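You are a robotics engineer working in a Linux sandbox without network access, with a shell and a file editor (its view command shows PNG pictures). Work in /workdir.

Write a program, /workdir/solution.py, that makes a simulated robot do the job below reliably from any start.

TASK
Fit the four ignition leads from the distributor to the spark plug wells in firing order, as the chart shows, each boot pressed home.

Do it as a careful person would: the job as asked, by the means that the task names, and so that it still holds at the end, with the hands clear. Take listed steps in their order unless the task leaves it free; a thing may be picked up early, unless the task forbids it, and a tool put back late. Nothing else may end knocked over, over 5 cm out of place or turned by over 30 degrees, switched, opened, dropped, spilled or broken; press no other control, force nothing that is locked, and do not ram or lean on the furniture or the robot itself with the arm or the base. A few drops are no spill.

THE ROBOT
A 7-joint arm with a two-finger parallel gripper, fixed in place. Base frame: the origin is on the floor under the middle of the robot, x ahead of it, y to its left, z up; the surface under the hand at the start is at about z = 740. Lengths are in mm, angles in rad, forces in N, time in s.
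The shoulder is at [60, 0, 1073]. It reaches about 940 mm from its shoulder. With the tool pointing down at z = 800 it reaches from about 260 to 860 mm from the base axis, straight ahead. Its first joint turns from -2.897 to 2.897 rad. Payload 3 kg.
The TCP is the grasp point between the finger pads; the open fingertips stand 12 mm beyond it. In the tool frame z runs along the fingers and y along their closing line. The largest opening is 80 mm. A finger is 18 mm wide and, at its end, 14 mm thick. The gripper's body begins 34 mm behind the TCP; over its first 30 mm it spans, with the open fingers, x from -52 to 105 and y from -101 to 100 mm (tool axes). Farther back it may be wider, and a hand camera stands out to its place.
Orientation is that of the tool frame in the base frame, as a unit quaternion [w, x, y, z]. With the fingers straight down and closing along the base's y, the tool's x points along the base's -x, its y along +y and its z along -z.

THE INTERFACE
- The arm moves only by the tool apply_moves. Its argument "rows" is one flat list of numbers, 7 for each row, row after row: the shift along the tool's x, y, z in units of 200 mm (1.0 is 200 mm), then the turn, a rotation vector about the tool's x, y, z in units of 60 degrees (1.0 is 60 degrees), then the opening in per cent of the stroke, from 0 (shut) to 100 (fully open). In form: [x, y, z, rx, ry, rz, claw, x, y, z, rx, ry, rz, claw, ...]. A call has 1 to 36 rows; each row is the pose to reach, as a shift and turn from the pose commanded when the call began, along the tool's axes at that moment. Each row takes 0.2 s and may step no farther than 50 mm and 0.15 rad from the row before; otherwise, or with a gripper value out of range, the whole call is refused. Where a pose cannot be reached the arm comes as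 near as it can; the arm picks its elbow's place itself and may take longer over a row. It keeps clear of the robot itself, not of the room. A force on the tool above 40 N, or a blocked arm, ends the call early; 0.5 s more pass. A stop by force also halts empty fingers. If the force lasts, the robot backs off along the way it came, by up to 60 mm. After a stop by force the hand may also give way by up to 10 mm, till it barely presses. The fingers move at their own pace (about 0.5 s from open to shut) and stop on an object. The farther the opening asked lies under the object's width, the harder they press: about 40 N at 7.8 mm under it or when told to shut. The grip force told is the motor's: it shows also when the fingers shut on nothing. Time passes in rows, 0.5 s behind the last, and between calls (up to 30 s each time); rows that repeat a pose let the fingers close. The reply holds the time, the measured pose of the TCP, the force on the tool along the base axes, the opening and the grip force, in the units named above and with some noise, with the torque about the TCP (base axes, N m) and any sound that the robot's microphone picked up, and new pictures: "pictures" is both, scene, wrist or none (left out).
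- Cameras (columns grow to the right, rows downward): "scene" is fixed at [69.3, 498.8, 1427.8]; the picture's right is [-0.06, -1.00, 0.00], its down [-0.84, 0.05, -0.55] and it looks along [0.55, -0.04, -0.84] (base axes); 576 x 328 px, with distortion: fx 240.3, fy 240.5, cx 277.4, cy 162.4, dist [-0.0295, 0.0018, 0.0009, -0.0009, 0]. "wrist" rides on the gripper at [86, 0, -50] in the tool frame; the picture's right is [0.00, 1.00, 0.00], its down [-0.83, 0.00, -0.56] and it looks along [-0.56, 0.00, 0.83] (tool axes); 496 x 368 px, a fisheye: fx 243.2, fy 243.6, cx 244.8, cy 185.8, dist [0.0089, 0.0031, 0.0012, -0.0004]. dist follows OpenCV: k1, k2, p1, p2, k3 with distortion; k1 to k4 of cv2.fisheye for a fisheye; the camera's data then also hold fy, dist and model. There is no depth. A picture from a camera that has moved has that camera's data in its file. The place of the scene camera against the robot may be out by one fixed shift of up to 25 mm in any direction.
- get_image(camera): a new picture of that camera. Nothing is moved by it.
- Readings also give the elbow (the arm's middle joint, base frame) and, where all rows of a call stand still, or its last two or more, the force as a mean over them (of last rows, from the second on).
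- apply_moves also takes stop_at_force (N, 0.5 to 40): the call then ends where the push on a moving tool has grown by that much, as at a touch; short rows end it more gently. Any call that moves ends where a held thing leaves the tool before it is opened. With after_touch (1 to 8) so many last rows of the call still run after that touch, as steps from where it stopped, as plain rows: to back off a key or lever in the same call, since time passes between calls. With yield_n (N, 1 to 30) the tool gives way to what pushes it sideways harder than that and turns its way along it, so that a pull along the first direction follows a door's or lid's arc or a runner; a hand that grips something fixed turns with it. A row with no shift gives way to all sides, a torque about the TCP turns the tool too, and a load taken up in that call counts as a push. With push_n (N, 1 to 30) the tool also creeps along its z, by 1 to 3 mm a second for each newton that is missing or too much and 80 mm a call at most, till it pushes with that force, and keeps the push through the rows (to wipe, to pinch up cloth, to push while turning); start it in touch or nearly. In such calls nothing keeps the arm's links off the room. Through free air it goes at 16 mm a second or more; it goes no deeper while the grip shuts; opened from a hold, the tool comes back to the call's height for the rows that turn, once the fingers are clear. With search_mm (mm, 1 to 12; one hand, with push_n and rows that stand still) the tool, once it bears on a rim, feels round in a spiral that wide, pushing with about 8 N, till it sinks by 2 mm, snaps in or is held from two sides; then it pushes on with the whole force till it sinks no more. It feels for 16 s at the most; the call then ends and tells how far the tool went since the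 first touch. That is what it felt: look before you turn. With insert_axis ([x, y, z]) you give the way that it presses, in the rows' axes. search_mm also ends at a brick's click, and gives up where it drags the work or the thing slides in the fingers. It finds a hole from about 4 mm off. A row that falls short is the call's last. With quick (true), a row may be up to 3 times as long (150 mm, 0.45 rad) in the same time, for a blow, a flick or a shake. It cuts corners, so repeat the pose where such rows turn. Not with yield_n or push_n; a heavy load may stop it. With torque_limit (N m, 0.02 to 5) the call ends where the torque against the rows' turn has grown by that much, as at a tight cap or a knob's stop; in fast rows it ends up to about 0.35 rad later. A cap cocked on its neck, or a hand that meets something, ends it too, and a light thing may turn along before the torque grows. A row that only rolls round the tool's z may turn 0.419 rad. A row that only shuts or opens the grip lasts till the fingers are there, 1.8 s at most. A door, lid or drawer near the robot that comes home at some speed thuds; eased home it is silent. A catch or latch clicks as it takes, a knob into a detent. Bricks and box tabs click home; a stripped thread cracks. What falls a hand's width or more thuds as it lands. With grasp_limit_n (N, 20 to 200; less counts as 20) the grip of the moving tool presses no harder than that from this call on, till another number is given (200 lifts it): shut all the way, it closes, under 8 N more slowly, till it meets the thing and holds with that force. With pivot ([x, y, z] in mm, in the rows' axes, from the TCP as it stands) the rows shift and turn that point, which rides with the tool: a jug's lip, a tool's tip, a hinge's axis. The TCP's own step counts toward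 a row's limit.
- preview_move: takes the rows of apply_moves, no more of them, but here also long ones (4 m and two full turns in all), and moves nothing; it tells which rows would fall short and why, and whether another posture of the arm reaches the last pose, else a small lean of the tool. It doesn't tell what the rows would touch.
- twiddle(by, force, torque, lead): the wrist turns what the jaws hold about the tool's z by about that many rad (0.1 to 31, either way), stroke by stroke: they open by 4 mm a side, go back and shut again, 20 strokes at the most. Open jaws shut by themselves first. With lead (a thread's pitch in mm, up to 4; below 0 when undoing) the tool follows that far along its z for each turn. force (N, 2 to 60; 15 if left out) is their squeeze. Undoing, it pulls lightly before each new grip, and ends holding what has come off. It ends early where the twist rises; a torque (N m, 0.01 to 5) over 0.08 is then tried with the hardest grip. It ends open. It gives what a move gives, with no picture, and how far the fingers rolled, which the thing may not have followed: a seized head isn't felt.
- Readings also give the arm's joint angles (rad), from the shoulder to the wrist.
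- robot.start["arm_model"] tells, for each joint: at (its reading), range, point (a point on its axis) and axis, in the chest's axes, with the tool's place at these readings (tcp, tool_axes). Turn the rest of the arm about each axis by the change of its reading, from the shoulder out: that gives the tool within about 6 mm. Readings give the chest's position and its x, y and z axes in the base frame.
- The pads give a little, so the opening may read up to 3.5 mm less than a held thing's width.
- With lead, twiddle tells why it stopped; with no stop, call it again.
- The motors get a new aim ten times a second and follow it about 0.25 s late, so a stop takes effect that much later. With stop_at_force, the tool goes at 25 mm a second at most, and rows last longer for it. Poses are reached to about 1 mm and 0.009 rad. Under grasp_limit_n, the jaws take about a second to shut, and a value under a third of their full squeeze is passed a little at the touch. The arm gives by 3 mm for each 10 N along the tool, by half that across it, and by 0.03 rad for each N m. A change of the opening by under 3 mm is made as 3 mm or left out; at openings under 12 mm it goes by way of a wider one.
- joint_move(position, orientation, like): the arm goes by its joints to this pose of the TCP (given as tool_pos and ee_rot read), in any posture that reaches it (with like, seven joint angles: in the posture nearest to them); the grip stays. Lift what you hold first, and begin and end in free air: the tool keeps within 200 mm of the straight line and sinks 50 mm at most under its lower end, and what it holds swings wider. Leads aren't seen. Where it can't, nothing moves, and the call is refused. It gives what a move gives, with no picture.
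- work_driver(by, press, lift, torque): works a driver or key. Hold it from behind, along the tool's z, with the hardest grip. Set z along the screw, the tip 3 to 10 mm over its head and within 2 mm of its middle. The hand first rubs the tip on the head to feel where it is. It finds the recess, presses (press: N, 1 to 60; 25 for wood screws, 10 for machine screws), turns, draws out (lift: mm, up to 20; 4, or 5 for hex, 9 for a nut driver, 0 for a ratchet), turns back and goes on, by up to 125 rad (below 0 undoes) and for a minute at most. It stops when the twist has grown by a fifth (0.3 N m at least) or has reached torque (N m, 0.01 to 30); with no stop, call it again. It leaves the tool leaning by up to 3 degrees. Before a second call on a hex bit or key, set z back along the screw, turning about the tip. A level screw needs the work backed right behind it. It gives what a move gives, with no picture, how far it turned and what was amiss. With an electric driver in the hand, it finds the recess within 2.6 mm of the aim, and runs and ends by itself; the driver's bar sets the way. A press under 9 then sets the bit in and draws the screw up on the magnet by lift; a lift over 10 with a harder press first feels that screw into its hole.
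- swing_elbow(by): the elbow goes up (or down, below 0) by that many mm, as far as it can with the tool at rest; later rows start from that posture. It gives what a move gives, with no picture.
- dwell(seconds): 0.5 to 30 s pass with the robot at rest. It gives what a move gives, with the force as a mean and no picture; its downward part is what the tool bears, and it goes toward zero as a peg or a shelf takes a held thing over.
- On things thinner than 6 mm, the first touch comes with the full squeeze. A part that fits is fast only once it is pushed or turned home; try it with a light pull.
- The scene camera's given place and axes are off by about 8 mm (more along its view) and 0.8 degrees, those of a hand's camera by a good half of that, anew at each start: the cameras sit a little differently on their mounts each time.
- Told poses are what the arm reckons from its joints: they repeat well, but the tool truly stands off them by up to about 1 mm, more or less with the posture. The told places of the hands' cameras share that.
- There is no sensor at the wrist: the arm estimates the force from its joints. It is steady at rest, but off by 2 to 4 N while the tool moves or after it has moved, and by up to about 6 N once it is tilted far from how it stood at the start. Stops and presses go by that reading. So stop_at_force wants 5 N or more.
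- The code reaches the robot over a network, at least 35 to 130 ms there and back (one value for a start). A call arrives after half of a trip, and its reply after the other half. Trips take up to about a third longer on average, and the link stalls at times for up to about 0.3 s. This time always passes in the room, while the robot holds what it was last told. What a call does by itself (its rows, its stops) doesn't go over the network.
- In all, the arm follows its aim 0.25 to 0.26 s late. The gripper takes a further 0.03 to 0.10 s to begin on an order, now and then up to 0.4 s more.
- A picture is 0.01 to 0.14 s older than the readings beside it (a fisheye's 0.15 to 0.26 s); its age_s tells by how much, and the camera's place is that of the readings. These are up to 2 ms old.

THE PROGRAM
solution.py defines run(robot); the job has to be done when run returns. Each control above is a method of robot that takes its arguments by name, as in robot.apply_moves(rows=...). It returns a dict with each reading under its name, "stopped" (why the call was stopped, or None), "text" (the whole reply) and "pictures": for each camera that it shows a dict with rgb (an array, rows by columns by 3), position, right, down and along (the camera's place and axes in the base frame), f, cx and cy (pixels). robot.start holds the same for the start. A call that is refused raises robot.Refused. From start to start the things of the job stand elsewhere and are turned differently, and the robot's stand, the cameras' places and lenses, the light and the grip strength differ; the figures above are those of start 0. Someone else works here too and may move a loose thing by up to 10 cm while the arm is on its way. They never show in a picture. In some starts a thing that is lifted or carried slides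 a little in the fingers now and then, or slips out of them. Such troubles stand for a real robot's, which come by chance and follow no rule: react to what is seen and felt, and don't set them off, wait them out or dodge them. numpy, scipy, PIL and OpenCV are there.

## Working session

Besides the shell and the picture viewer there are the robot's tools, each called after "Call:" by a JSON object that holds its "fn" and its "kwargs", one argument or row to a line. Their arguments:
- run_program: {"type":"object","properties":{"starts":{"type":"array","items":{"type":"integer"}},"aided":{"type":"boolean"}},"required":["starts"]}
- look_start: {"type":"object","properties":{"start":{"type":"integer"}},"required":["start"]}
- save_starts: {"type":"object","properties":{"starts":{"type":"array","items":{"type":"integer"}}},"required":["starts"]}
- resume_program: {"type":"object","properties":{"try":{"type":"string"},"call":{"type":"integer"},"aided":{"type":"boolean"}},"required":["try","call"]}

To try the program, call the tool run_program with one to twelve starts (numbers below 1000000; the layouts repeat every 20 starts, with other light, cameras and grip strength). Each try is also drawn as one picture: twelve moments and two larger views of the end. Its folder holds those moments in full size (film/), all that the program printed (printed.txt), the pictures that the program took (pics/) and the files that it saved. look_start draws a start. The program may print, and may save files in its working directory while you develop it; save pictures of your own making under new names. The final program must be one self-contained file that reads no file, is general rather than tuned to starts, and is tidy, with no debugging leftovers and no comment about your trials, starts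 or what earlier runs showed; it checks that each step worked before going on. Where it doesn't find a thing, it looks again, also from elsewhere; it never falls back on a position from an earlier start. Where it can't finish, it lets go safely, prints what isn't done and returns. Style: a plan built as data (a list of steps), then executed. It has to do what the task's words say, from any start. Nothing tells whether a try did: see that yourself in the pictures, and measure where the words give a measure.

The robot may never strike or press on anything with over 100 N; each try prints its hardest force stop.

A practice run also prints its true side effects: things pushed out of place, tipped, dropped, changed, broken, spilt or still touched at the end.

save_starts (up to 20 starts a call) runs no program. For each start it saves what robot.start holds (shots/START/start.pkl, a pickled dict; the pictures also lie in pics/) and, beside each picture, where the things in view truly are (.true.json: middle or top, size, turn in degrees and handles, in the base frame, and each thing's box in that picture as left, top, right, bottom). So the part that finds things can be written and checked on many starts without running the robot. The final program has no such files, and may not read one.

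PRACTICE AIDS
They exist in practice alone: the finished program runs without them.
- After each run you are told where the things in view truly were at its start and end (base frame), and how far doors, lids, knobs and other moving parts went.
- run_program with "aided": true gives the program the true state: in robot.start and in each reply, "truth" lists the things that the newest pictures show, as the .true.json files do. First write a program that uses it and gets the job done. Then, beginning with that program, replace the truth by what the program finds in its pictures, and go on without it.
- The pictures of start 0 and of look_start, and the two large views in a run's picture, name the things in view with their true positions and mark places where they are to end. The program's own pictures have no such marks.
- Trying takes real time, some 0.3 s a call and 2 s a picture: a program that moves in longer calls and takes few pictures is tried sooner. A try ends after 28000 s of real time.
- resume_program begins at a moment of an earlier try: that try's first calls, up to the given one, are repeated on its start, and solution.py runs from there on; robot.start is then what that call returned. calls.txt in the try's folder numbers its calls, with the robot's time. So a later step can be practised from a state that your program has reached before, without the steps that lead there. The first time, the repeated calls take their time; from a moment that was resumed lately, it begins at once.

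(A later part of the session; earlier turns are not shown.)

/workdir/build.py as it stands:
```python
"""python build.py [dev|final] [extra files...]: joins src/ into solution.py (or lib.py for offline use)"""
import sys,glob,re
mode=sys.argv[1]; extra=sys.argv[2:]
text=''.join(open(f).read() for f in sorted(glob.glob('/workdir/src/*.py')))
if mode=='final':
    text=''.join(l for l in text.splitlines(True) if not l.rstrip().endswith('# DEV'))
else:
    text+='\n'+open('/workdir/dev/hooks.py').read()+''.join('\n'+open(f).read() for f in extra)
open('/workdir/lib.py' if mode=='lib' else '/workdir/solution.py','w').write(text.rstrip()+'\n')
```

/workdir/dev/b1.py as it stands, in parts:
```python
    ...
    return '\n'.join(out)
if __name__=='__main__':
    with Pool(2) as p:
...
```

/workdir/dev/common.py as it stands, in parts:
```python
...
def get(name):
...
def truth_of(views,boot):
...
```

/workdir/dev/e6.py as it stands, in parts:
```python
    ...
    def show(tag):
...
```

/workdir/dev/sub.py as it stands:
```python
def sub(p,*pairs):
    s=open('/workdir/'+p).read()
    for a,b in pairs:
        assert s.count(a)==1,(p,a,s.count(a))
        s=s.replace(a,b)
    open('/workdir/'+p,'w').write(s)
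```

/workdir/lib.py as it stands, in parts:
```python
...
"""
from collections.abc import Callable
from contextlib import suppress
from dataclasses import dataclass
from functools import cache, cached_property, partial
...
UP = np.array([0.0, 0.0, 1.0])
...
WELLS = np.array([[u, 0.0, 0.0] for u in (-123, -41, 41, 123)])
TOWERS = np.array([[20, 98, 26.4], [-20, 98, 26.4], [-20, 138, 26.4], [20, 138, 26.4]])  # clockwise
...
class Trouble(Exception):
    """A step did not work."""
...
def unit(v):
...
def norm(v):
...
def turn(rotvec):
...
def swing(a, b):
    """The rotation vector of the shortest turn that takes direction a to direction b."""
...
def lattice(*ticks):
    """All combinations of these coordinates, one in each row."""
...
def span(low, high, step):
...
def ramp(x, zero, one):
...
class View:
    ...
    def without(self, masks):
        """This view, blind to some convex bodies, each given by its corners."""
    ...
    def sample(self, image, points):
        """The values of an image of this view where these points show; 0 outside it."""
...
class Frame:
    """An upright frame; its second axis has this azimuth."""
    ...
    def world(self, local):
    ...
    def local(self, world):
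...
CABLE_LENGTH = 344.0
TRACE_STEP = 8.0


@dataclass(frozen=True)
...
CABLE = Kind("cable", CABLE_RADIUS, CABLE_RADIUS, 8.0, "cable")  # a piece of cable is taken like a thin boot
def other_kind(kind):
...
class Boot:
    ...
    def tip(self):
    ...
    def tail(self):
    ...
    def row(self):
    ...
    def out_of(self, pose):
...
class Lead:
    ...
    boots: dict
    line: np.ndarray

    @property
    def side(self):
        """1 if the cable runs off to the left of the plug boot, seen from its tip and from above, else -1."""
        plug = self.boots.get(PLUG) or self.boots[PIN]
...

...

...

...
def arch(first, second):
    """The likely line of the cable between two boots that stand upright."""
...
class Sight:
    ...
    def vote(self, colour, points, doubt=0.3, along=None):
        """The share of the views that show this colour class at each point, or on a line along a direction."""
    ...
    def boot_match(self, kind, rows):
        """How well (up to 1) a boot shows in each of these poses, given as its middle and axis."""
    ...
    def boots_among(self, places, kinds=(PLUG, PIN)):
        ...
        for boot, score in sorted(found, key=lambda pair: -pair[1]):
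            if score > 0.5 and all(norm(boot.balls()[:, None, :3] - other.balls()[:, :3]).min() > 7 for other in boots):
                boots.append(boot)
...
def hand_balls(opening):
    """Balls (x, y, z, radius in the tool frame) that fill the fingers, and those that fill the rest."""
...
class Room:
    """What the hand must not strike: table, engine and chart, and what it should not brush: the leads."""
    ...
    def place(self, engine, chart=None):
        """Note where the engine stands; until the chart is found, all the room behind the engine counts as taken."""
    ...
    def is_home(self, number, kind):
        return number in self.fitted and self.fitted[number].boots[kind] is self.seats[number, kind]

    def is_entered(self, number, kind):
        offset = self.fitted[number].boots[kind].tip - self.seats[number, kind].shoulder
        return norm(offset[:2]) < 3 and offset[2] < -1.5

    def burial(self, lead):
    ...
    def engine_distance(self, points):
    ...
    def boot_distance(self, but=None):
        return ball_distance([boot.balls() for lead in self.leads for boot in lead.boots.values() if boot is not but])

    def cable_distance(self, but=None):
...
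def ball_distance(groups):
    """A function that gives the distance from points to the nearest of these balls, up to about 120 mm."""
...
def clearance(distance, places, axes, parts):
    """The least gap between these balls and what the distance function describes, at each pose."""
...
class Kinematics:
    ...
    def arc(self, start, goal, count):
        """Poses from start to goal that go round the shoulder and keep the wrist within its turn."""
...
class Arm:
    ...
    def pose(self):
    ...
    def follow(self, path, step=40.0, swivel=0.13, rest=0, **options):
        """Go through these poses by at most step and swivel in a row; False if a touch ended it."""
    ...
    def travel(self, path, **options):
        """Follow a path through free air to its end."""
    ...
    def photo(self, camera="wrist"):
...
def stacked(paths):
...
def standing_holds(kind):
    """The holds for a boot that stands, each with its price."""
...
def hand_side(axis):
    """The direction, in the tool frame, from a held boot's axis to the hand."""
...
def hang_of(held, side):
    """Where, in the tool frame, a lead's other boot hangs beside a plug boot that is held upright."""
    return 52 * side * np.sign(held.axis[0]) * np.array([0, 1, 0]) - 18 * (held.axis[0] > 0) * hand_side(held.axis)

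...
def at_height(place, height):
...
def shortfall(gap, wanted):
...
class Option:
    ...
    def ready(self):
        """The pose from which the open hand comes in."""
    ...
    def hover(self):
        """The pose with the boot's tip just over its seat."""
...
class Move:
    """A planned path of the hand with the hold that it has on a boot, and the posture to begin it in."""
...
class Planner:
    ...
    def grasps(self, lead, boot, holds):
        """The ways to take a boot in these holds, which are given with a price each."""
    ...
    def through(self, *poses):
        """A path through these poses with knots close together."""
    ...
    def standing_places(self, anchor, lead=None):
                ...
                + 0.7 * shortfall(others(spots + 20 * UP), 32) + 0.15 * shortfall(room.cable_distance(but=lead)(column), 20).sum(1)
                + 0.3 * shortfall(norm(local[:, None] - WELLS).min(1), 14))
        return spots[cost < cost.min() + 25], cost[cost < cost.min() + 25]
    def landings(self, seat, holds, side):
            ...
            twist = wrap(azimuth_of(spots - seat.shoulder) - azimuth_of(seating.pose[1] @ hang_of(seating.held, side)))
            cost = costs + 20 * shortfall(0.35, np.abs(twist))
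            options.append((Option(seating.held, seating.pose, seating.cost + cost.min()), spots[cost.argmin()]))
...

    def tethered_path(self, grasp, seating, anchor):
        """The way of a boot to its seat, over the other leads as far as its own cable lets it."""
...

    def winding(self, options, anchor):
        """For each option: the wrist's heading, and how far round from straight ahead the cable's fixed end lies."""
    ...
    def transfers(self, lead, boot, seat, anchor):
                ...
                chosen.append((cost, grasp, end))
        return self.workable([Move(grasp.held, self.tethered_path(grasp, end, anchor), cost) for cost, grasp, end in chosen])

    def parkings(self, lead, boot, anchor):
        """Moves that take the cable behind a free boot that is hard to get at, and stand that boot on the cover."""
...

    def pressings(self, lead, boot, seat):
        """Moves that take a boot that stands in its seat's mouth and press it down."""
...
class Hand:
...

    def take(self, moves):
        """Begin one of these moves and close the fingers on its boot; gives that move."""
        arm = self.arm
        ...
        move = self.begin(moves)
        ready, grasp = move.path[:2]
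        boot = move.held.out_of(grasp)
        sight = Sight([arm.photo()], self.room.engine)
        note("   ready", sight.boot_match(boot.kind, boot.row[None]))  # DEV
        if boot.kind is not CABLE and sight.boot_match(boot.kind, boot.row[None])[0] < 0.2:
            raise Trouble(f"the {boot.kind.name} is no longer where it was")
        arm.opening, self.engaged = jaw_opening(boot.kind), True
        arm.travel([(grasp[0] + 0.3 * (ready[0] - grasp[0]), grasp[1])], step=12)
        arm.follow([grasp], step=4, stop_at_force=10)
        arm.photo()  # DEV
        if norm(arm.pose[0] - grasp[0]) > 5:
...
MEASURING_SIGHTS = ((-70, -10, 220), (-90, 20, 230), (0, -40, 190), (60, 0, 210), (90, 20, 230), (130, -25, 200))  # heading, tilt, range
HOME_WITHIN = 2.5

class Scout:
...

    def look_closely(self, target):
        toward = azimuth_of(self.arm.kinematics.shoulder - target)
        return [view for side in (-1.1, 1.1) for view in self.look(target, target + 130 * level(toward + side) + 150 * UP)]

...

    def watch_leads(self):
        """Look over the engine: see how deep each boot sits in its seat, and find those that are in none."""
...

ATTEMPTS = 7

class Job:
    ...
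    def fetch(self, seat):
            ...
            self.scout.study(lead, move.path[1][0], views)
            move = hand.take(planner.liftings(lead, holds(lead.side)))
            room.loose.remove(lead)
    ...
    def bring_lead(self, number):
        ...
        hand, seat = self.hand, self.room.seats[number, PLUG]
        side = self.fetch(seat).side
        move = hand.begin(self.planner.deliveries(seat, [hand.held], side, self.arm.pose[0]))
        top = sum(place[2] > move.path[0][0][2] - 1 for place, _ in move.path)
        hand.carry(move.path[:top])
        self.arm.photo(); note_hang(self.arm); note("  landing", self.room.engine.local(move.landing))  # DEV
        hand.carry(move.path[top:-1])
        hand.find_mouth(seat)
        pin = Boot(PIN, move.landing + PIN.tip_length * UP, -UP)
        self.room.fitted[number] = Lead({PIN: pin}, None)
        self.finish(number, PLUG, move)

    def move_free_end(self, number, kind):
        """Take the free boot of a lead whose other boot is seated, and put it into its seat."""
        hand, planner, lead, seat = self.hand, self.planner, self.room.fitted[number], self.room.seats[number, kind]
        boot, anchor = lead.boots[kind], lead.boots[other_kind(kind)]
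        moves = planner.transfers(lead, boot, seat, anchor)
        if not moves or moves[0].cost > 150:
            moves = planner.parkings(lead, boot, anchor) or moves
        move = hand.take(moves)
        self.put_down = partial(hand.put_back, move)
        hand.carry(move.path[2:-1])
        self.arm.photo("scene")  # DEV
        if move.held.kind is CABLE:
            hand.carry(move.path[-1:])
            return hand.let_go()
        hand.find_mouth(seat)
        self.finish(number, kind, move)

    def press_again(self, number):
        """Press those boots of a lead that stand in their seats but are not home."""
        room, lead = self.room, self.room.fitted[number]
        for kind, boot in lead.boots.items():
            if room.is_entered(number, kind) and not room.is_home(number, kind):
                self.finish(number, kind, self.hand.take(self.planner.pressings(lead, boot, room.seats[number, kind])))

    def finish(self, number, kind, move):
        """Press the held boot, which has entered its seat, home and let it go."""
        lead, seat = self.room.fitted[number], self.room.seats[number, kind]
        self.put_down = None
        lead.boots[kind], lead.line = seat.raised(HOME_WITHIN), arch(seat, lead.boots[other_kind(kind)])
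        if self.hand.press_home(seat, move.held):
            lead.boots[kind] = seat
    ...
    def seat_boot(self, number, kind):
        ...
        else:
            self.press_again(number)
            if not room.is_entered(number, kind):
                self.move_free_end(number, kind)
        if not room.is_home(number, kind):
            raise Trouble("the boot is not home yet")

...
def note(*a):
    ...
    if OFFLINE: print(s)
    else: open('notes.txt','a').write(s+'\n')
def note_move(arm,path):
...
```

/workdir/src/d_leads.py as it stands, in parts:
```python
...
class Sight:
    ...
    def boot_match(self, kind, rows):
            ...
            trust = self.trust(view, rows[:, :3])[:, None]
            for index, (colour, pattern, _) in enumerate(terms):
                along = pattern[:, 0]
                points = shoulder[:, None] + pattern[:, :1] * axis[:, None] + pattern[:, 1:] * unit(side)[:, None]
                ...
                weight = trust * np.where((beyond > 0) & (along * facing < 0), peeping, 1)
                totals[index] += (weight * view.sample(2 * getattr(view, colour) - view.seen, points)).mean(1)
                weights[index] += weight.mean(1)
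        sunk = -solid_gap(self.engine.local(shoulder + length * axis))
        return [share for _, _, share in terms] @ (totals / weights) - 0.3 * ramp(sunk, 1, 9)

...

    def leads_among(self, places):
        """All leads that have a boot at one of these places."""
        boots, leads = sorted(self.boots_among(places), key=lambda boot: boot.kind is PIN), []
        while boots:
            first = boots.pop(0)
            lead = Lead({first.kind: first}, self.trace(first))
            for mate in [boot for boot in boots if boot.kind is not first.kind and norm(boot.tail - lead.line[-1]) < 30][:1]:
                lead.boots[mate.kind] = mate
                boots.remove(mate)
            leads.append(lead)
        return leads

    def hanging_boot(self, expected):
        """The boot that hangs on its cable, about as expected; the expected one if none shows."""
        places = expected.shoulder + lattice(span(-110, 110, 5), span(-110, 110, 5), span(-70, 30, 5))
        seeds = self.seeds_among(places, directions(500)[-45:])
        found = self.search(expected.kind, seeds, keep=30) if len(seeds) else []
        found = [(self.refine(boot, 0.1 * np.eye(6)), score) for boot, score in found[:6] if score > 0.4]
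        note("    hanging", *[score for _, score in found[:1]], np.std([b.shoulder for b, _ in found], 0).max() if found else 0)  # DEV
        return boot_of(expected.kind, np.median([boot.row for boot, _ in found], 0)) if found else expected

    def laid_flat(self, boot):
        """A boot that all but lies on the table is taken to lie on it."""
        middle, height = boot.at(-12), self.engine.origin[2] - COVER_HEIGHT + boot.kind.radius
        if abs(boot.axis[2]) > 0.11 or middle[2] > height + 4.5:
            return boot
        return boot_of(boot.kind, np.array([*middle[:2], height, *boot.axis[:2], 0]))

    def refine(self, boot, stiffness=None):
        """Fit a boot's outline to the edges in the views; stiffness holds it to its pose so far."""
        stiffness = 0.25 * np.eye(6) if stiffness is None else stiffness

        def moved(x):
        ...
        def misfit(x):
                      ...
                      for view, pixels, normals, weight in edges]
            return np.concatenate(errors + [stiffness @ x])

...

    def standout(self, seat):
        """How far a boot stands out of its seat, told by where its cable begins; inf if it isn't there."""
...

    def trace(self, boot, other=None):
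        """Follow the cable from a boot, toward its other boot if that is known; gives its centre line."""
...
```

```bash
cd /workdir; python - <<'EOF'
s=open('src/d_leads.py').read()
a=s.index("    def standout"); b=s.index("    def trace")
s=s[:a]+'''    def standout(self, seat, other_boots):
        """How far a boot stands out of its seat, told by where its cable begins; inf if it doesn't show there."""
        rises, total = span(-3, seat.kind.tip_length - 2, 0.25), 0
        for view in self.views:
            toward = unit(view.position - seat.tail)
            points = seat.at(-BOOT_BACK - rises[:, None] - span(-4, 4, 0.5)) + CABLE_RADIUS * unit(toward * [1, 1, 0])
            open_sight = other_boots(points[:, ::8, None] + span(15, 90, 5)[:, None] * toward).min((1, 2)) > 0
            weight = open_sight * self.trust(view, points).min(1) * ramp(norm(toward[:2]), 0.25, 0.6)
            total = total + weight * ramp(view.sample(view.cable, points) @ np.sign(span(-4, 4, 0.5)) / 8, 0.3, 1)
        note("    standout", seat.kind.name, rises[total.argmax()], total.max())  # DEV
        return rises[total.argmax()] if total.max() > 0.3 else np.inf

'''+s[b:]
open('src/d_leads.py','w').write(s)
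EOF
python build.py lib; cd dev; cat > b2.py <<'EOF'
"""standout benchmark"""
from common import *
sc=[]; lib.note=lambda *a: sc.append(a[2:])
good=[];empty=[]
for name in sys.argv[1:]:
    V,S,E=get(name)
    for s in S:
        if s['tag']!='watch': continue
        n=s['n']; views=[v for v in V[max(n-8,0):n] if v.tool is not None and norm(v.masks[10].mean(0)-v.masks[13].mean(0))>85 and v.tag==V[n-1].tag and v.t>V[n-1].t-45]
        seats=[Boot(PLUG,E.world(w),-UP) for w in WELLS]+[Boot(PIN,E.world(w),-UP) for w in TOWERS]; true={}
        for t in [t for v in views for t in v.truth if 'boot' in t['name']]:
            for b in seats:
                if norm((b.shoulder-t['centre'])[:2])<4 and (t['name'][0]=='s')==(b.kind is PLUG): true[b]=t['centre'][2]-b.shoulder[2]-(3 if b.kind is PLUG else 9.5)
        for i,b in enumerate(seats):
            r=Sight(views,E).standout(b,ball_distance([o.balls() for o in true if o is not b])); 
            if b in true:
                good.append(sc[-1][1])
                if abs(r-true[b])>2 or sc[-1][1]<0.4 or true[b]>2: print(name,views[-1].t,len(views),i,'true',round(true[b],1),np.round(sc[-1],2))
            else: empty.append(sc[-1][1])
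print(len(good),np.percentile(good,[1,5,20,50]).round(2),len(empty),np.percentile(empty,[50,80,95,100]).round(2))
EOF
OMP_NUM_THREADS=1 python b2.py 013_0 013_2 013_5 013_8
```

```text
013_0 949.3 8 1 true 5.1 [4.   3.89]
013_0 1067.1 4 6 true 1.2 [-1.5  0.6]
013_0 1067.1 4 7 true 0.2 [-3.    0.05]
013_5 551.5 6 6 true 4.8 [1.   1.05]
013_5 748.4 8 1 true 4.7 [5.75 2.47]
013_5 748.4 8 6 true 4.8 [4.25 0.73]
013_5 815.6 8 6 true 4.8 [5.   1.37]
013_5 884.4 8 6 true 5.8 [3.75 1.63]
013_5 979.7 8 2 true -0.3 [2.   2.18]
013_5 979.7 8 3 true -0.3 [2.25 2.15]
013_5 979.7 8 6 true 5.8 [8.   0.74]
013_8 346.6 6 4 true 0.3 [-2.   1.6]
013_8 541.3 8 3 true 10.2 [9.75 2.66]
013_8 614.9 8 3 true 8.2 [8.   2.99]
013_8 614.9 8 4 true 0.3 [-1.75  3.11]
013_8 895.6 4 7 true 1.3 [-1.25  0.71]
124 [0.58 0.79 1.51 2.3 ] 124 [0.   0.19 0.79 1.28]
```

```bash
cd /workdir/dev; cat > b3.py <<'EOF'
from common import *
good=[];empty=[]
for name in sys.argv[1:]:
    V,S,E=get(name)
    for s in S:
        if s['tag']!='watch': continue
        n=s['n']; views=[v for v in V[max(n-8,0):n] if v.tool is not None and norm(v.masks[10].mean(0)-v.masks[13].mean(0))>85 and v.tag==V[n-1].tag and v.t>V[n-1].t-45]
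        seats=[Boot(PLUG,E.world(w),-UP) for w in WELLS]+[Boot(PIN,E.world(w),-UP) for w in TOWERS]; true={}
        for t in [t for v in views for t in v.truth if 'boot' in t['name']]:
            for b in seats:
                if norm((b.shoulder-t['centre'])[:2])<4 and (t['name'][0]=='s')==(b.kind is PLUG): true[b]=1
        for i,b in enumerate(seats):
            P=b.at(span(-30,-14,4)); Q=b.at(span(-46,-38,4)); G=Sight(views,E)
            r=G.vote('rubber',P,0.01).mean(); c=G.vote('cable',P,0.01).mean(); q=G.vote('cable',Q,0.01).mean()
            (good if b in true else empty).append((r,r+c,q,r+c/2+q))
print(np.percentile(good,[0,1,5,20,50],axis=0).round(2).T); print(np.percentile(empty,[50,80,95,99,100],axis=0).round(2).T)
EOF
OMP_NUM_THREADS=1 python b3.py 013_0 013_2 013_5 013_8
```

```text
[[0.   0.13 0.26 0.5  0.6 ]
 [0.75 0.75 0.79 0.82 0.87]
 [0.34 0.45 0.68 0.85 0.94]
 [1.17 1.21 1.33 1.54 1.66]]
[[0.17 0.28 0.57 0.62 0.65]
 [0.25 0.46 0.59 0.65 0.73]
 [0.   0.11 0.22 0.28 0.44]
 [0.26 0.45 0.61 0.73 0.85]]
```

```bash
cd /workdir; python - <<'EOF'
import sys; sys.path.insert(0,'/workdir/dev')
from sub import sub
s=open('src/d_leads.py').read()
a=s.index("    def leads_among"); b=s.index("    def laid_flat")
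s=s[:a]+'''    def leads_among(self, places):
        """All leads that have a boot at one of these places; boots are paired by the cable that shows between them."""
        boots, leads = self.boots_among(places), []
        pairs = [Lead({PLUG: plug, PIN: pin}, self.trace(plug, pin)) for plug, pin in permutations(boots, 2)
                 if plug.kind is PLUG and pin.kind is PIN and norm(plug.tail - pin.tail) < CABLE_LENGTH - 40]
        note("    pairs", [(round(norm(lead.line[0] - lead.line[-1])), round(self.support(lead), 2)) for lead in pairs])  # DEV
        for lead in sorted(pairs, key=self.support, reverse=True):
            if self.support(lead) > 0.3 and all(boot in boots for boot in lead.boots.values()):
                boots = [boot for boot in boots if boot not in lead.boots.values()]
                leads.append(lead)
        return leads + [Lead({boot.kind: boot}, self.trace(boot)) for boot in boots]

    def support(self, lead):
        """How well a lead's line follows a cable from boot to boot, without gaps or kinks."""
        votes = self.vote("ridge", np.linspace(lead.line[:-1], lead.line[1:], 3, endpoint=False))
        kinks = np.sum(np.diff(lead.line, 2, axis=0) ** 2) / TRACE_STEP ** 2
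        return (votes.mean() + votes.min()) / 2 - kinks / 15 - norm(lead.line[-1] - lead.boots[PIN].tail) / 100

    def hanging_boot(self, plug):
        """The distributor boot that hangs beside a plug boot held upright; None if it doesn't show."""
        offsets = lattice(span(-120, 120, 5), span(-120, 120, 5), span(-130, -20, 5))
        seeds = self.seeds_among(plug.shoulder + offsets[norm(offsets[:, :2]) > 25], directions(500)[-45:])
        found = self.search(PIN, seeds, keep=30)[:6] if len(seeds) else []
        rows = [self.refine(boot, 0.1).row for boot, score in found if score > 0.65]
        return boot_of(PIN, np.median(rows, 0)) if rows else None

'''+s[b:]
open('src/d_leads.py','w').write(s)
sub('src/d_leads.py',
('''    def refine(self, boot, stiffness=None):
        """Fit a boot's outline to the edges in the views; stiffness holds it to its pose so far."""
        stiffness = 0.25 * np.eye(6) if stiffness is None else stiffness
''','''    def refine(self, boot, stiffness=0.25):
        """Fit a boot's outline to the edges in the views; stiffness holds it to its pose so far."""
'''),("[stiffness @ x]","[stiffness * x]"),
("""            for index, (colour, pattern, _) in enumerate(terms):
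""","""            for index, (colour, pattern, share) in enumerate(terms):
                evidence = 2 * getattr(view, colour) - view.seen + view.cable * (share > 0 and colour != "cable")
"""),
("view.sample(2 * getattr(view, colour) - view.seen, points)","view.sample(evidence, points)"),
("- 0.3 * ramp(sunk, 1, 9)","+ 0.05 * ramp(sunk, -4, -1.5) - 0.35 * ramp(sunk, 1, 9)"),
("; inf if it doesn't show there.","."),
("""        return rises[total.argmax()] if total.max() > 0.3 else np.inf
""",'''        return max(rises[total.argmax()], 0) if total.max() > 0.3 else 0

    def shows(self, boot):
        """Whether rubber, with a cable coming out of it, shows where this boot should be."""
        body, cable = boot.at(span(-30, -14, 4)), boot.at(span(-46, -38, 4))
        terms = (("rubber", body, 1), ("cable", body, 0.5), ("cable", cable, 1))
        return sum(share * self.vote(colour, points, 0.01).mean() for colour, points, share in terms) > 1
'''))
EOF
python build.py lib; cd dev; cat > b4.py <<'EOF'
"""loose-lead benchmark on logged survey states"""
from common import *
from multiprocessing import Pool
def run(name):
    out=[]; V,S,E=get(name); room=Room(); room.place(E); sc=[]; pr=[]
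    lib.note=lambda *a: sc.append(round(float(a[-1]),2)) if 'found' in a[0] else pr.append(a[1]) if 'pairs' in a[0] else None
    P=E.world(lattice(span(-680,680,5),span(-330,330,5),[-60])); P=P[room.engine_distance(P)>0]
    for s in [s for s in S if s['tag']=='loose'][:int(sys.argv[1])]:
        n=s['n']; views=V[n-5:n]
        if E.local(views[-1].position)[0]**2<250**2: continue
        sc.clear(); t0=time.time()
        seated=[Boot(PLUG if 'plug' in k else PIN,*b) for bs,l in s['leads'] for k,b in bs.items() if b[1][2]==-1]
        L=Sight([v.without([b.corners() for b in seated]) for v in views],E).leads_among(P)
        err=max(norm(truth_of(views,b)[0]) for l in L for b in l.boots.values())
        out.append(f"{name} t{views[-1].t} {[len(l.boots)*l.side for l in L]} err {err:.1f} min {min(sc)} {' '.join('%d:%.2f'%p for p in sorted(pr[-1],key=lambda p:-p[1]))} {time.time()-t0:.0f}s")
    return '\n'.join(out)
if __name__=='__main__':
    with Pool(2) as p:
        for o in p.imap(run,sys.argv[2:]): print(o)
EOF
export OMP_NUM_THREADS=1; python b4.py 6 013_0 013_2 013_5 013_8; python b1.py 013_0 013_2 013_5 013_8 | sed -E 's/ +/ /g'
```

```text
013_0 t44.9 [-2, -2, -2, -2] err 2.3 min 0.8 46:0.63 46:0.51 46:0.44 47:0.41 85:0.06 224:-0.01 136:-0.02 141:-0.04 4s
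013_0 t109.5 [-2, -2, 2, -2] err 2.9 min 0.81 46:0.53 45:0.51 63:0.42 47:0.38 85:0.05 164:0.04 157:-0.04 139:-0.05 4s
013_0 t480.2 [-2, -2, -2] err 1.7 min 0.78 46:0.53 45:0.50 46:0.41 86:0.06 140:-0.06 3s
013_0 t649.5 [-2, -2] err 2.5 min 0.83 46:0.44 47:0.41 85:0.06 144:-0.03 2s
013_0 t816.8 [-2] err 1.5 min 0.83 46:0.37 1s
013_2 t46.3 [-2, -2, -2, 1, 1] err 3.4 min 0.78 44:0.46 45:0.41 47:0.35 45:0.24 249:0.05 155:0.04 98:-0.05 189:-0.05 5s
013_2 t119.4 [-2, -2, -2, 1, 1] err 1.2 min 0.72 47:0.36 85:0.35 45:0.32 44:0.26 288:0.01 95:-0.06 178:-0.07 190:-0.08 5s
013_2 t411.3 [-2, -2, -2] err 1.7 min 0.8 45:0.51 90:0.39 47:0.35 290:-0.03 168:-0.10 3s
013_2 t484.1 [-2, -2, 1, -1] err 2.5 min 0.79 46:0.51 87:0.40 47:0.17 290:-0.02 175:-0.06 3s
013_2 t561.9 [-2, -2, 1, -1] err 1.1 min 0.79 95:0.36 45:0.35 48:0.26 295:-0.04 167:-0.10 3s
013_2 t719.9 [-2, -2] err 2.1 min 0.79 45:0.51 94:0.42 295:-0.05 170:-0.07 2s
013_5 t42.7 [-2, -2, -2, -1, 1] err 1.1 min 0.82 46:0.49 46:0.43 47:0.31 47:0.26 201:0.06 88:0.03 158:-0.03 116:-0.17 5s
013_5 t173.2 [-2, -2, -1, 1] err 1.2 min 0.78 46:0.44 46:0.31 45:0.24 197:0.07 116:-0.16 3s
013_5 t337.5 [-2, -1, 1] err 1.2 min 0.82 46:0.44 46:0.25 2s
013_5 t567.6 [-2] err 1.0 min 0.84 46:0.46 1s
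013_5 t640.1 [-2] err 1.1 min 0.82 61:0.37 1s
013_8 t42.8 [-2, -2, -2, -2] err 4.0 min 0.69 46:0.54 47:0.42 44:0.35 46:0.31 162:0.01 72:0.00 161:-0.03 244:-0.06 4s
013_8 t114.5 [-2, -2, -2, -2] err 2.9 min 0.59 45:0.57 46:0.42 87:0.41 46:0.33 163:0.01 145:-0.03 275:-0.06 71:-0.08 4s
013_8 t265.1 [-2, -2, -2] err 5.8 min 0.7 46:0.54 46:0.49 88:0.40 162:-0.01 72:-0.03 3s
013_8 t404.3 [-2, -2] err 2.5 min 0.77 46:0.50 46:0.42 72:0.02 163:-0.02 2s
013_8 t721.2 [-2] err 1.2 min 0.84 46:0.48 1s
013_0 t213.5 n6 true [-154. 62. -37.] 8 err [ -1.9 -10.2 11.8] tilt 20 [0.63] 0s
013_0 t255.5 n6 true [-154. 62. -37.] 8 err [-4.7 -9.3 -4.9] tilt 22 [0.59] 0s
013_0 t316.0 n6 true [-34. 116. 17.] 80 err [-0.6 -0.5 0.2] tilt 81 [0.76] 1s
013_0 t361.5 n6 true [-185. 60. -48.] 33 err [-0.8 0.2 -1. ] tilt 33 [0.73] 0s
013_0 t395.3 n6 true [-185. 60. -48.] 33 err [-0.3 0.5 -0.1] tilt 34 [0.81] 0s
013_0 t431.7 n6 true [-185. 60. -48.] 33 err [-0.1 0.4 -0.3] tilt 34 [0.87] 0s
013_0 t590.4 n6 true [76. 14. 24.] 11 err [-0.1 -0.6 0.3] tilt 13 [0.72] 1s
013_0 t752.6 n6 true [86. 24. 25.] 3 err [-0.3 -2.7 -1. ] tilt 9 [0.7] 1s
013_0 t949.3 n8 true [ -0. -10. 24.] 16 err [ 0.3 -0.5 -0.1] tilt 18 [0.74] 1s
013_0 t1003.0 n6 true [ 2. -13. 24.] 17 err [-0.2 -0. 0.1] tilt 18 [0.71] 1s
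013_2 t221.5 n6 true [-106. -60. -17.] 5 err [ 6.5 -3.6 3.3] tilt 19 [0.6, 0.57] 1s
013_2 t292.8 n6 true [ 19. 64. -53.] 95 err [-2.3 -6.8 -2.7] tilt 47 [0.6] 0s
013_2 t358.4 n6 true [-50. -78. -54.] 88 err [0.8 0.4 0.8] tilt 90 [0.78] 0s
013_2 t658.8 n6 true [105. 6. 24.] 15 err [-0.1 -0.2 0. ] tilt 16 [0.75, 0.62] 1s
013_2 t804.3 n6 true [85. 27. 25.] 2 err [0.3 0. 0.1] tilt 3 [0.71, 0.59, 0.59] 1s
013_5 t131.9 n6 true [-86. 17. 25.] 7 err [-0.6 0.1 -0.1] tilt 8 [0.75] 1s
013_5 t278.4 n6 true [78. 18. 25.] 8 err [-0.8 0.4 -0. ] tilt 9 [0.72] 1s
013_5 t437.6 n6 true [83. 9. 23.] 27 err [ 0.4 -0.1 -0. ] tilt 28 [0.74, 0.6] 1s
013_5 t748.4 n8 true [-2. 24. 24.] 20 err [-1.6 -0.6 -0.2] tilt 26 [0.76, 0.57, 0.5] 2s
013_5 t815.6 n8 true [-3. 25. 24.] 21 err [-0.3 -0.2 -0.2] tilt 21 [0.79, 0.69, 0.6, 0.54] 2s
013_5 t884.4 n8 true [-3. 25. 24.] 21 err [-0.5 -0.1 0.5] tilt 21 [0.75, 0.53] 1s
013_5 t979.7 n8 true [ 3. 53. 9.] 6 err [10.5 66.7 -2.6] tilt 84 [0.56] 1s
013_8 t218.9 n6 true [-87. 9. 24.] 11 err [-1.1 -0.9 2. ] tilt 10 [0.75] 1s
013_8 t346.6 n6 true [80. 11. 25.] 10 err [ 0.9 -1.3 0.4] tilt 10 [0.78] 1s
013_8 t541.3 n8 true [89. 22. 25.] 6 err [ 0.2 -0. -0.5] tilt 5 [0.81, 0.53] 1s
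013_8 t614.9 n8 true [89. 22. 25.] 4 err [-0.4 -0.2 -0.2] tilt 4 [0.74] 1s
013_8 t658.6 n6 true [89. 21. 25.] 3 err [-0. -0. 0.5] tilt 4 [0.78] 1s
013_8 t813.7 n6 true [ 3. -7. 24.] 0 err [-0.5 -1.4 0.9] tilt 0 [0.75, 0.57, 0.57] 2s
```

```bash
cd /workdir; python - <<'EOF'
import sys; sys.path.insert(0,'/workdir/dev')
from sub import sub
def cut(f,a,b,new):
    s=open(f).read(); i=s.index(a); j=s.index(b,i) if b else len(s); open(f,'w').write(s[:i]+new+s[j:])
open('dev/sub.py','a').write('''def cut(f,a,b,new):
    f='/workdir/'+f; s=open(f).read(); i=s.index(a); j=s.index(b,i) if b else len(s); open(f,'w').write(s[:i]+new+s[j:])
''')
sub('src/d_leads.py',
("if self.support(lead) > 0.3 and","if self.support(lead) > LEAST_SUPPORT and"),
("for boot in boots]\n\n    def support","for boot in boots if self.is_clear(boot)]\n\n    def is_clear(self, boot):\n        return self.search(boot.kind, boot.row[None])[0][1] > 0.66\n\n    def support"),
("if score > 0.5 and all(","if score > 0.55 and all("),
("TRACE_STEP = 8.0\n","TRACE_STEP = 8.0\nLEAST_SUPPORT = 0.12\n"),
("        return (votes.mean() + votes.min()) / 2 - kinks / 15 - norm(lead.line[-1] - lead.boots[PIN].tail) / 100",
 "        gap = norm(lead.line[-1] - list(lead.boots.values())[-1].tail)\n        return (votes.mean() + votes.min()) / 2 - kinks / 15 - gap / 100"),
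("    line: np.ndarray\n\n    @property\n    def side","    line: np.ndarray\n    grasps: Counter = field(default_factory=Counter)  # how often each boot was taken on the engine\n\n    @property\n    def side"))
sub('src/a_head.py',("from collections.abc import Callable\n","from collections import Counter\nfrom collections.abc import Callable\n"),("import dataclass","import dataclass, field"))
sub('src/e_room.py',
("self.fitted[number].boots[kind] is self.seats[number, kind]","self.fitted[number].boots.get(kind) is self.seats[number, kind]"),
("""        offset = self.fitted[number].boots[kind].tip - self.seats[number, kind].shoulder
        return norm(offset[:2]) < 3 and offset[2] < -1.5
""","""        boot, mouth = self.fitted[number].boots.get(kind), self.seats[number, kind].shoulder
        return boot is not None and norm((boot.tip - mouth)[:2]) < 3 and boot.tip[2] < mouth[2] - 1.5
"""),
("""        return ball_distance([boot.balls() for lead in self.leads for boot in lead.boots.values() if boot is not but])
""",'''        """Tells the distance to the boots and to the roots of their cables, which yield only a few mm."""
        boots = [boot for lead in self.leads for boot in lead.boots.values() if boot is not but]
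        roots = [np.column_stack([boot.at(span(-60, -40, 5)), np.full(5, -4)]) for boot in boots]
        return ball_distance([boot.balls() for boot in boots] + roots)
'''))
sub('src/g_plan.py',
("- 18 * (held.axis[0] > 0) * hand_side(held.axis)","- 15 * hand_side(held.axis)"),
("+ 0.3 * shortfall(norm(local[:, None] - WELLS).min(1), 14))","+ 0.3 * shortfall(norm(local[:, None] - WELLS).min(1), 14) + 0.2 * np.abs(local[:, 1] + 4))"),
("20 * shortfall(0.35, np.abs(twist))","20 * shortfall(0.2, np.abs(twist))"),
("""        return self.workable([Move(grasp.held, self.tethered_path(grasp, end, anchor), cost) for cost, grasp, end in chosen])
""","""        boots, cables = self.room.boot_distance(but=boot), self.room.cable_distance(but=lead)
        moves = []
        for cost, grasp, end in chosen:
            parts = np.concatenate([*hand_balls(2 * boot.kind.radius), grasp.held.balls()])
            ways = []
            for path, price in self.tethered_paths(grasp, end, anchor):
                places, axes = (array[0] for array in stacked([path[2:-1]]))
                price += sum(weight * shortfall(clearance(distance, places, axes, parts), 3).sum()
                             for distance, weight in ((boots, 3), (cables, 0.2)))
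                ways.append(Move(grasp.held, path, cost + price))
            moves += sorted(ways, key=lambda move: move.cost)[:2]
        return self.workable(moves)
"""))
cut('src/g_plan.py',"    def tethered_path(","    def winding",'''    def tethered_paths(self, grasp, seating, anchor):
        """Ways of a boot to its seat, each with a price: round the other leads, or as high over them as its cable lets it."""
        (start, start_axes), (end, _) = grasp.pose, seating.pose
        top = 55 + max([end[2]] + [lead.line[:, 2].max() for lead in self.room.leads if anchor not in lead.boots.values()])
        middle, middle_axes = self.kinematics.arc(grasp.pose, seating.pose, 2)[0]

        def raised(place):
            rise = 235 * np.sqrt(max(1 - (norm((place - anchor.tail)[:2]) / 265) ** 2, 0.07))
            return at_height(place, min(top, anchor.tail[2] + rise))

        for detour, upright in product((0, 70, -70), (0, 1)):
            via = middle + detour * unit(np.cross(end - start, UP)), middle_axes
            high = [(raised(place), turn(upright * swing(axes[:, 2], -UP)) @ axes) for place, axes in (grasp.pose, via, seating.pose)]
            way = self.through(grasp.pose, (start + 30 * UP, start_axes), *high, seating.hover)
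            yield [grasp.ready, *way, seating.pose], abs(detour) / 25 + 2 * upright

''')
cut('src/g_plan.py',"    def parkings","    def pressings","")
sub('src/h1_hand.py',
("""    def take(self, moves):
        \"\"\"Begin one of these moves and close the fingers on its boot; gives that move.\"\"\"""",
"""    def take(self, moves, loose=False):
        \"\"\"Begin one of these moves and close the fingers on its boot; gives that move.\"\"\""""),
("""        sight = Sight([arm.photo()], self.room.engine)
        note("   ready", sight.boot_match(boot.kind, boot.row[None]))  # DEV
        if boot.kind is not CABLE and sight.boot_match(boot.kind, boot.row[None])[0] < 0.2:
            raise Trouble(f"the {boot.kind.name} is no longer where it was")
""","""        if loose and boot.kind is not CABLE:
            match = Sight([arm.photo()], self.room.engine).boot_match(boot.kind, boot.row[None])[0]
            note("   ready", match)  # DEV
            if match < 0.3:
                raise Trouble(f"the {boot.kind.name} is no longer where it was")
"""),
("""        arm.travel([(grasp[0] + 0.3 * (ready[0] - grasp[0]), grasp[1])], step=12)
        arm.follow([grasp], step=4, stop_at_force=10)
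""","""        arm.follow([grasp], step=4, stop_at_force=12)
"""),("        ready, grasp = move.path[:2]\n","        grasp = move.path[1]\n"))
cut('src/h2_scout.py',"    def watch_leads",None,'''    def landing_miss(self, landing):
        """How far the boot that hangs beside the held one is off the place over its landing; nothing if it doesn't show."""
        held = self.hand.held
        sight = Sight([self.arm.photo()], self.room.engine)
        pin = sight.hanging_boot(held.out_of(self.arm.pose)) if held.axis[0] > 0 else None  # else it shows end on
        note_hang(self.arm); note("  landing", self.room.engine.local(landing)[:2], pin and self.room.engine.local(pin.tip)[:2].round())  # DEV
        return at_height(pin.tip - landing, 0) if pin else np.zeros(3)

    def watch_leads(self):
        """Look over the engine: see how deep each boot sits in its seat, and find those that are in none."""
        room = self.room
        views = self.look_round(ENGINE_SIGHTS)
        for number, lead in room.fitted.items():
            views += [view for kind, boot in lead.boots.items() if not room.is_home(number, kind)
                      for view in self.look_closely(boot.tail)]
        sight = Sight(views, room.engine)
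        entered = {number: [boot for kind in (PLUG, PIN) for boot in self.in_seat(sight, number, kind)] for number in room.fitted}
        for number, boots in entered.items():
            lead = room.fitted[number]
            if len(boots) == 1:
                boots = boots + self.free_end(views, sum(entered.values(), []), lead, boots[0])
            if boots:
                lead.boots, lead.line = {boot.kind: boot for boot in boots}, sight.trace(*boots)
            else:
                room.loose.append(room.fitted.pop(number))
        note_state(self, "watch")  # DEV

    def in_seat(self, sight, number, kind):
        """A boot that was put into its seat, in a list, as it shows now; none if it isn't there.

        It counts as home if it doesn't stand out and either has snapped or was pressed in several grasps.
        """
        room, lead, seat = self.room, self.room.fitted[number], self.room.seats[number, kind]
        if room.is_entered(number, kind):
            firm = room.is_home(number, kind) or lead.grasps[kind] > 2
            for rise in (sight.standout(seat, room.boot_distance(but=lead.boots[kind])), 0):
                if sight.shows(seat.raised(rise)):
                    return [seat if firm and rise < HOME_WITHIN else seat.raised(max(rise, HOME_WITHIN))]
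        return []

    def free_end(self, views, seated, lead, anchor):
        """The boot at the other end of the cable from this seated one, in a list; none if it doesn't show clearly."""
        room, kind = self.room, other_kind(anchor.kind)
        known = ball_distance([boot.balls() for other in room.loose for boot in other.boots.values()])
        places = self.places_on_engine()
        places = places[known(places) > 0]
        watched = lead.boots.get(kind, anchor).tail
        for reach in (130, CABLE_LENGTH, CABLE_LENGTH):
            sight, whole = self.sight_of_free_boots(views, seated), Sight(views, room.engine)
            found = [Lead({anchor.kind: anchor, kind: boot}, whole.trace(anchor, boot))
                     for boot in sight.boots_among(places[norm(places - anchor.tail) < reach], [kind])]
            best = max(found, key=whole.support, default=None)
            boot = best.boots[kind] if best and whole.support(best) > LEAST_SUPPORT else None
            note("  free", [round(whole.support(one), 2) for one in found], *([room.engine.local(boot.tip).round(), sight.is_clear(boot)] if boot else []))  # DEV
            if boot and sight.is_clear(boot) and norm(boot.tail - watched) < 60:
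                note_truth("free", boot)  # DEV
                return [boot]
            watched = boot.tail if boot else whole.trace(anchor)[-1]
            views += self.look_closely(watched, self.hand.random.uniform(0.5, 2))
        return []
''')
sub('src/h2_scout.py',("HOME_WITHIN = 2.5","HOME_WITHIN = 4.0"),
("def look_closely(self, target):","def look_closely(self, target, spread=1.1):"),("for side in (-1.1, 1.1)","for side in (-spread, spread)"))
cut('src/i_job.py',"        side = self.fetch(seat).side","    def finish",'''        side = self.fetch(seat).side
        for guess in (side, -side):
            move = hand.begin(self.planner.deliveries(seat, [hand.held], guess, self.arm.pose[0]))
            high = [pose for pose in move.path if pose[0][2] > move.path[0][0][2] - 1]
            hand.carry(high)
            miss = self.scout.landing_miss(move.landing)
            if norm(miss) < 75:
                break
        (top, axes), hover = high[-1], move.path[-2]
        hand.carry([(top - miss, axes), (at_height(top - miss, hover[0][2]), axes), hover])
        hand.find_mouth(seat)
        self.room.fitted[number] = Lead({PIN: Boot(PIN, move.landing + PIN.tip_length * UP, -UP)}, None)
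        self.finish(number, PLUG, move)

    def move_free_end(self, number, kind):
        """Take the free boot of a lead whose other boot is seated, and put it into its seat."""
        hand, lead, seat = self.hand, self.room.fitted[number], self.room.seats[number, kind]
        boot, anchor = lead.boots.get(kind), lead.boots[other_kind(kind)]
        moves = self.planner.transfers(lead, boot, seat, anchor) if boot and lead.grasps[kind] < 4 else []
        if not moves or moves[0].cost > (200 if boot.tip[2] > self.room.engine.origin[2] - 5 else 80):
            return self.take_out(number, anchor)
        lead.grasps[kind] += 1
        move = hand.take(moves)
        self.put_down = partial(hand.put_back, move)
        hand.carry(move.path[2:-1])
        self.arm.photo("scene")  # DEV
        hand.find_mouth(seat)
        self.finish(number, kind, move)

    def take_out(self, number, anchor):
        """Pull a lead whose free end can't be got at out of its seat, and lay it out on the table anew."""
        hand = self.hand
        self.put_down = None
        place, axes = hand.take(self.planner.pickups(self.room.fitted[number], anchor, standing_holds(anchor.kind))).path[1]
        self.arm.travel([(place + (anchor.kind.tip_length + 5) * UP, axes)], step=3)
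        del self.room.fitted[number]
        self.put_down = hand.lay_down
        hand.lay_down()

    def press_again(self, number):
        """Press those boots of a lead that stand in their seats but are not home."""
        room, lead = self.room, self.room.fitted[number]
        for kind, boot in lead.boots.items():
            if room.is_entered(number, kind) and not room.is_home(number, kind):
                lead.grasps[kind] += 1
                self.finish(number, kind, self.hand.take(self.planner.pressings(lead, boot, room.seats[number, kind])))

''')
sub('src/i_job.py',("ATTEMPTS = 7","ATTEMPTS = 9"),("hand.take(planner.liftings(lead, holds(lead.side)))","hand.take(planner.liftings(lead, holds(lead.side)), loose=True)"),
("""        lead.boots[kind], lead.line = seat.raised(HOME_WITHIN), arch(seat, lead.boots[other_kind(kind)])
""","""        if not self.room.is_entered(number, kind):
            lead.line = arch(seat, lead.boots[other_kind(kind)])
        lead.boots[kind] = seat.raised(HOME_WITHIN)
"""),
("""        else:
            self.press_again(number)
            if not room.is_entered(number, kind):
                self.move_free_end(number, kind)
""","""        elif room.is_entered(number, kind) or not room.is_home(number, other_kind(kind)):
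            self.press_again(number)
        else:
            self.move_free_end(number, kind)
"""))
EOF
python build.py lib; python -m pyflakes lib.py 2>/dev/null | head; cd dev; cat > p1.py <<'EOF'
"""replan the transfers of logged watch states"""
from common import *
class R: pass
def job_at(name,t):
    V,S,E=get(name); s=min((s for s in S if s['tag']=='watch'),key=lambda s:abs(V[s['n']-1].t-t))
    r=R(); r.start=tools.load(int(name.split('_')[1])%20); r.Refused=KeyError
    r.start=r.start[0] if isinstance(r.start,tuple) else r.start
    job=Job(r); job.room.place(E,Frame(*s['chart']))
    for n,c in enumerate((1,3,4,2)):
        job.room.seats[n,PLUG]=Boot(PLUG,E.world(WELLS[c-1]),-UP); job.room.seats[n,PIN]=Boot(PIN,E.world(TOWERS[n]),-UP)
    for bs,line in s['leads']:
        l=Lead({(PLUG if 'plug' in k else PIN):Boot(PLUG if 'plug' in k else PIN,*b) for k,b in bs.items()},line)
        if PLUG in l.boots and l.boots[PLUG].axis[2]==-1: job.room.fitted[len(job.room.fitted)]=l
        else: job.room.loose.append(l)
    return job
if __name__=='__main__':
  for a in sys.argv[1:]:
    if '_' in a: name=a; continue
    job=job_at(name,float(a)); n=len(job.room.fitted)-1; l=job.room.fitted[n]; t0=time.time()
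    M=job.planner.transfers(l,l.boots[PIN],job.room.seats[n,PIN],l.boots[PLUG]); print(name,a,n,len(M),round(time.time()-t0))
    for m in M[:1]: note_plan(job,m); print('     ',describe(job,m.path[len(m.path)//2]))
EOF
OMP_NUM_THREADS=1 python p1.py 013_5 278 437 748 013_8 658 813 | cut -c1-130
```

```text
   options 478 1.87 465 4.05
013_5 278 1 25 2
  move cost 16.78 alpha 40 [ 6.6  0.  19.2] [82, 14, 35] h43 t[-4, -31] -> [-22, 105, 45] h-165 t[0, -40] q [ 0.64  0.15  0.22  2.
      [34, 62, 237] h119 t[0, 0]
   options 455 26.64 449 0.00
013_5 437 2 56 2
  move cost 57.88 alpha -75 [-16.5   0.   12. ] [84, 6, 34] h163 t[8, 48] -> [-27, 138, 45] h90 t[0, 75] q [-0.54  0.61  1.38  2.6
      [42, 63, 245] h133 t[5, 59]
   options 367 49.45 458 0.04
013_5 748 3 80 2
  move cost 85.94 alpha 40 [ 6.6  0.  19.2] [-1, 22, 35] h45 t[0, -18] -> [26, 142, 45] h127 t[0, -40] q [ 1.57  0.2  -0.49  2.45 
      [10, 82, 229] h86 t[0, -29]
   options 481 14.00 493 0.00
013_8 658 2 56 2
  move cost 29.45 alpha 50 [13.3  0.  13.7] [90, 23, 35] h140 t[-4, -52] -> [-21, 139, 45] h-136 t[0, -50] q [-0.19  1.14  1.03  1
      [49, 74, 246] h175 t[-2, -51]
   options 436 6.24 494 0.00
013_8 813 3 72 2
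  move cost 31.34 alpha 30 [ 3.2  0.  20.1] [2, -16, 36] h-8 t[0, -29] -> [26, 142, 45] h119 t[0, -30] q [-0.88  0.58  1.58  2.77 
      [10, 52, 247] h47 t[0, -29]
```

```bash
cd /workdir; python build.py dev; cat > dev/s.py <<'EOF'
"""s.py RUN starts: one line per step attempt"""
import sys,re
for s in sys.argv[2:]:
    d=f'/workdir/runs/{sys.argv[1]}_start{s}/'; out=[]; tries=0
    for l in open(d+'notes.txt'):
        w=l.replace('[',' ').replace(']',' ').split()
        if not w: continue
        if w[0]=='try': tries+=1; continue
        if tries and w[0] not in('mv','pic'): out.append(f'd{tries}'); tries=0
        if w[0]=='STEP':
            name={'first':'1','second':'2','third':'3','fourth':'4'}.get(w[3],w[1]+' ')+(w[5][0].upper() if w[1]=='seat' else '')
            if w[1] in('find','measure','read') and w[-2]=='0': continue
            out.append(('\n' if w[-2]=='0' and name[1]=='P' else '| ')+name+('' if w[-2]=='0' else '.'+w[-2])+'@'+w[-1].split('.')[0])
        elif w[0]=='move': out.append(f'c{float(w[2]):.0f}a{w[4]}')
        elif w[0]=='press': out.append(f'p{float(w[3]):.0f}')
        elif w[0]=='ready' and float(w[1])<0.6: out.append('ready'+w[1])
        elif w[0]=='TROUBLE': out.append('!'+' '.join(w[1:])[:60].replace('the ',''))
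        elif w[0]=='refused' or w[0]=='preview': out.append(w[0][:4])
        elif w[0]=='free' : out.append('f')
        elif w[0]=='truth' and sum(float(x)**2 for x in w[3:6])>9: out.append(f'{w[1]}err{sum(float(x)**2 for x in w[3:6])**.5:.0f}')
        elif w[0]=='mv':
            m=re.search(r'limit at (\d+)',l)
            if m: out.append('F'+m.group(1))
            if 'HEARD' in l and w[-1]!='snap': out.append(w[-1].upper())
    print('==',s,open(d+'printed.txt').read().strip().split('\n')[-1][:80],' '.join(out))
EOF
```

```text
(no output)
```

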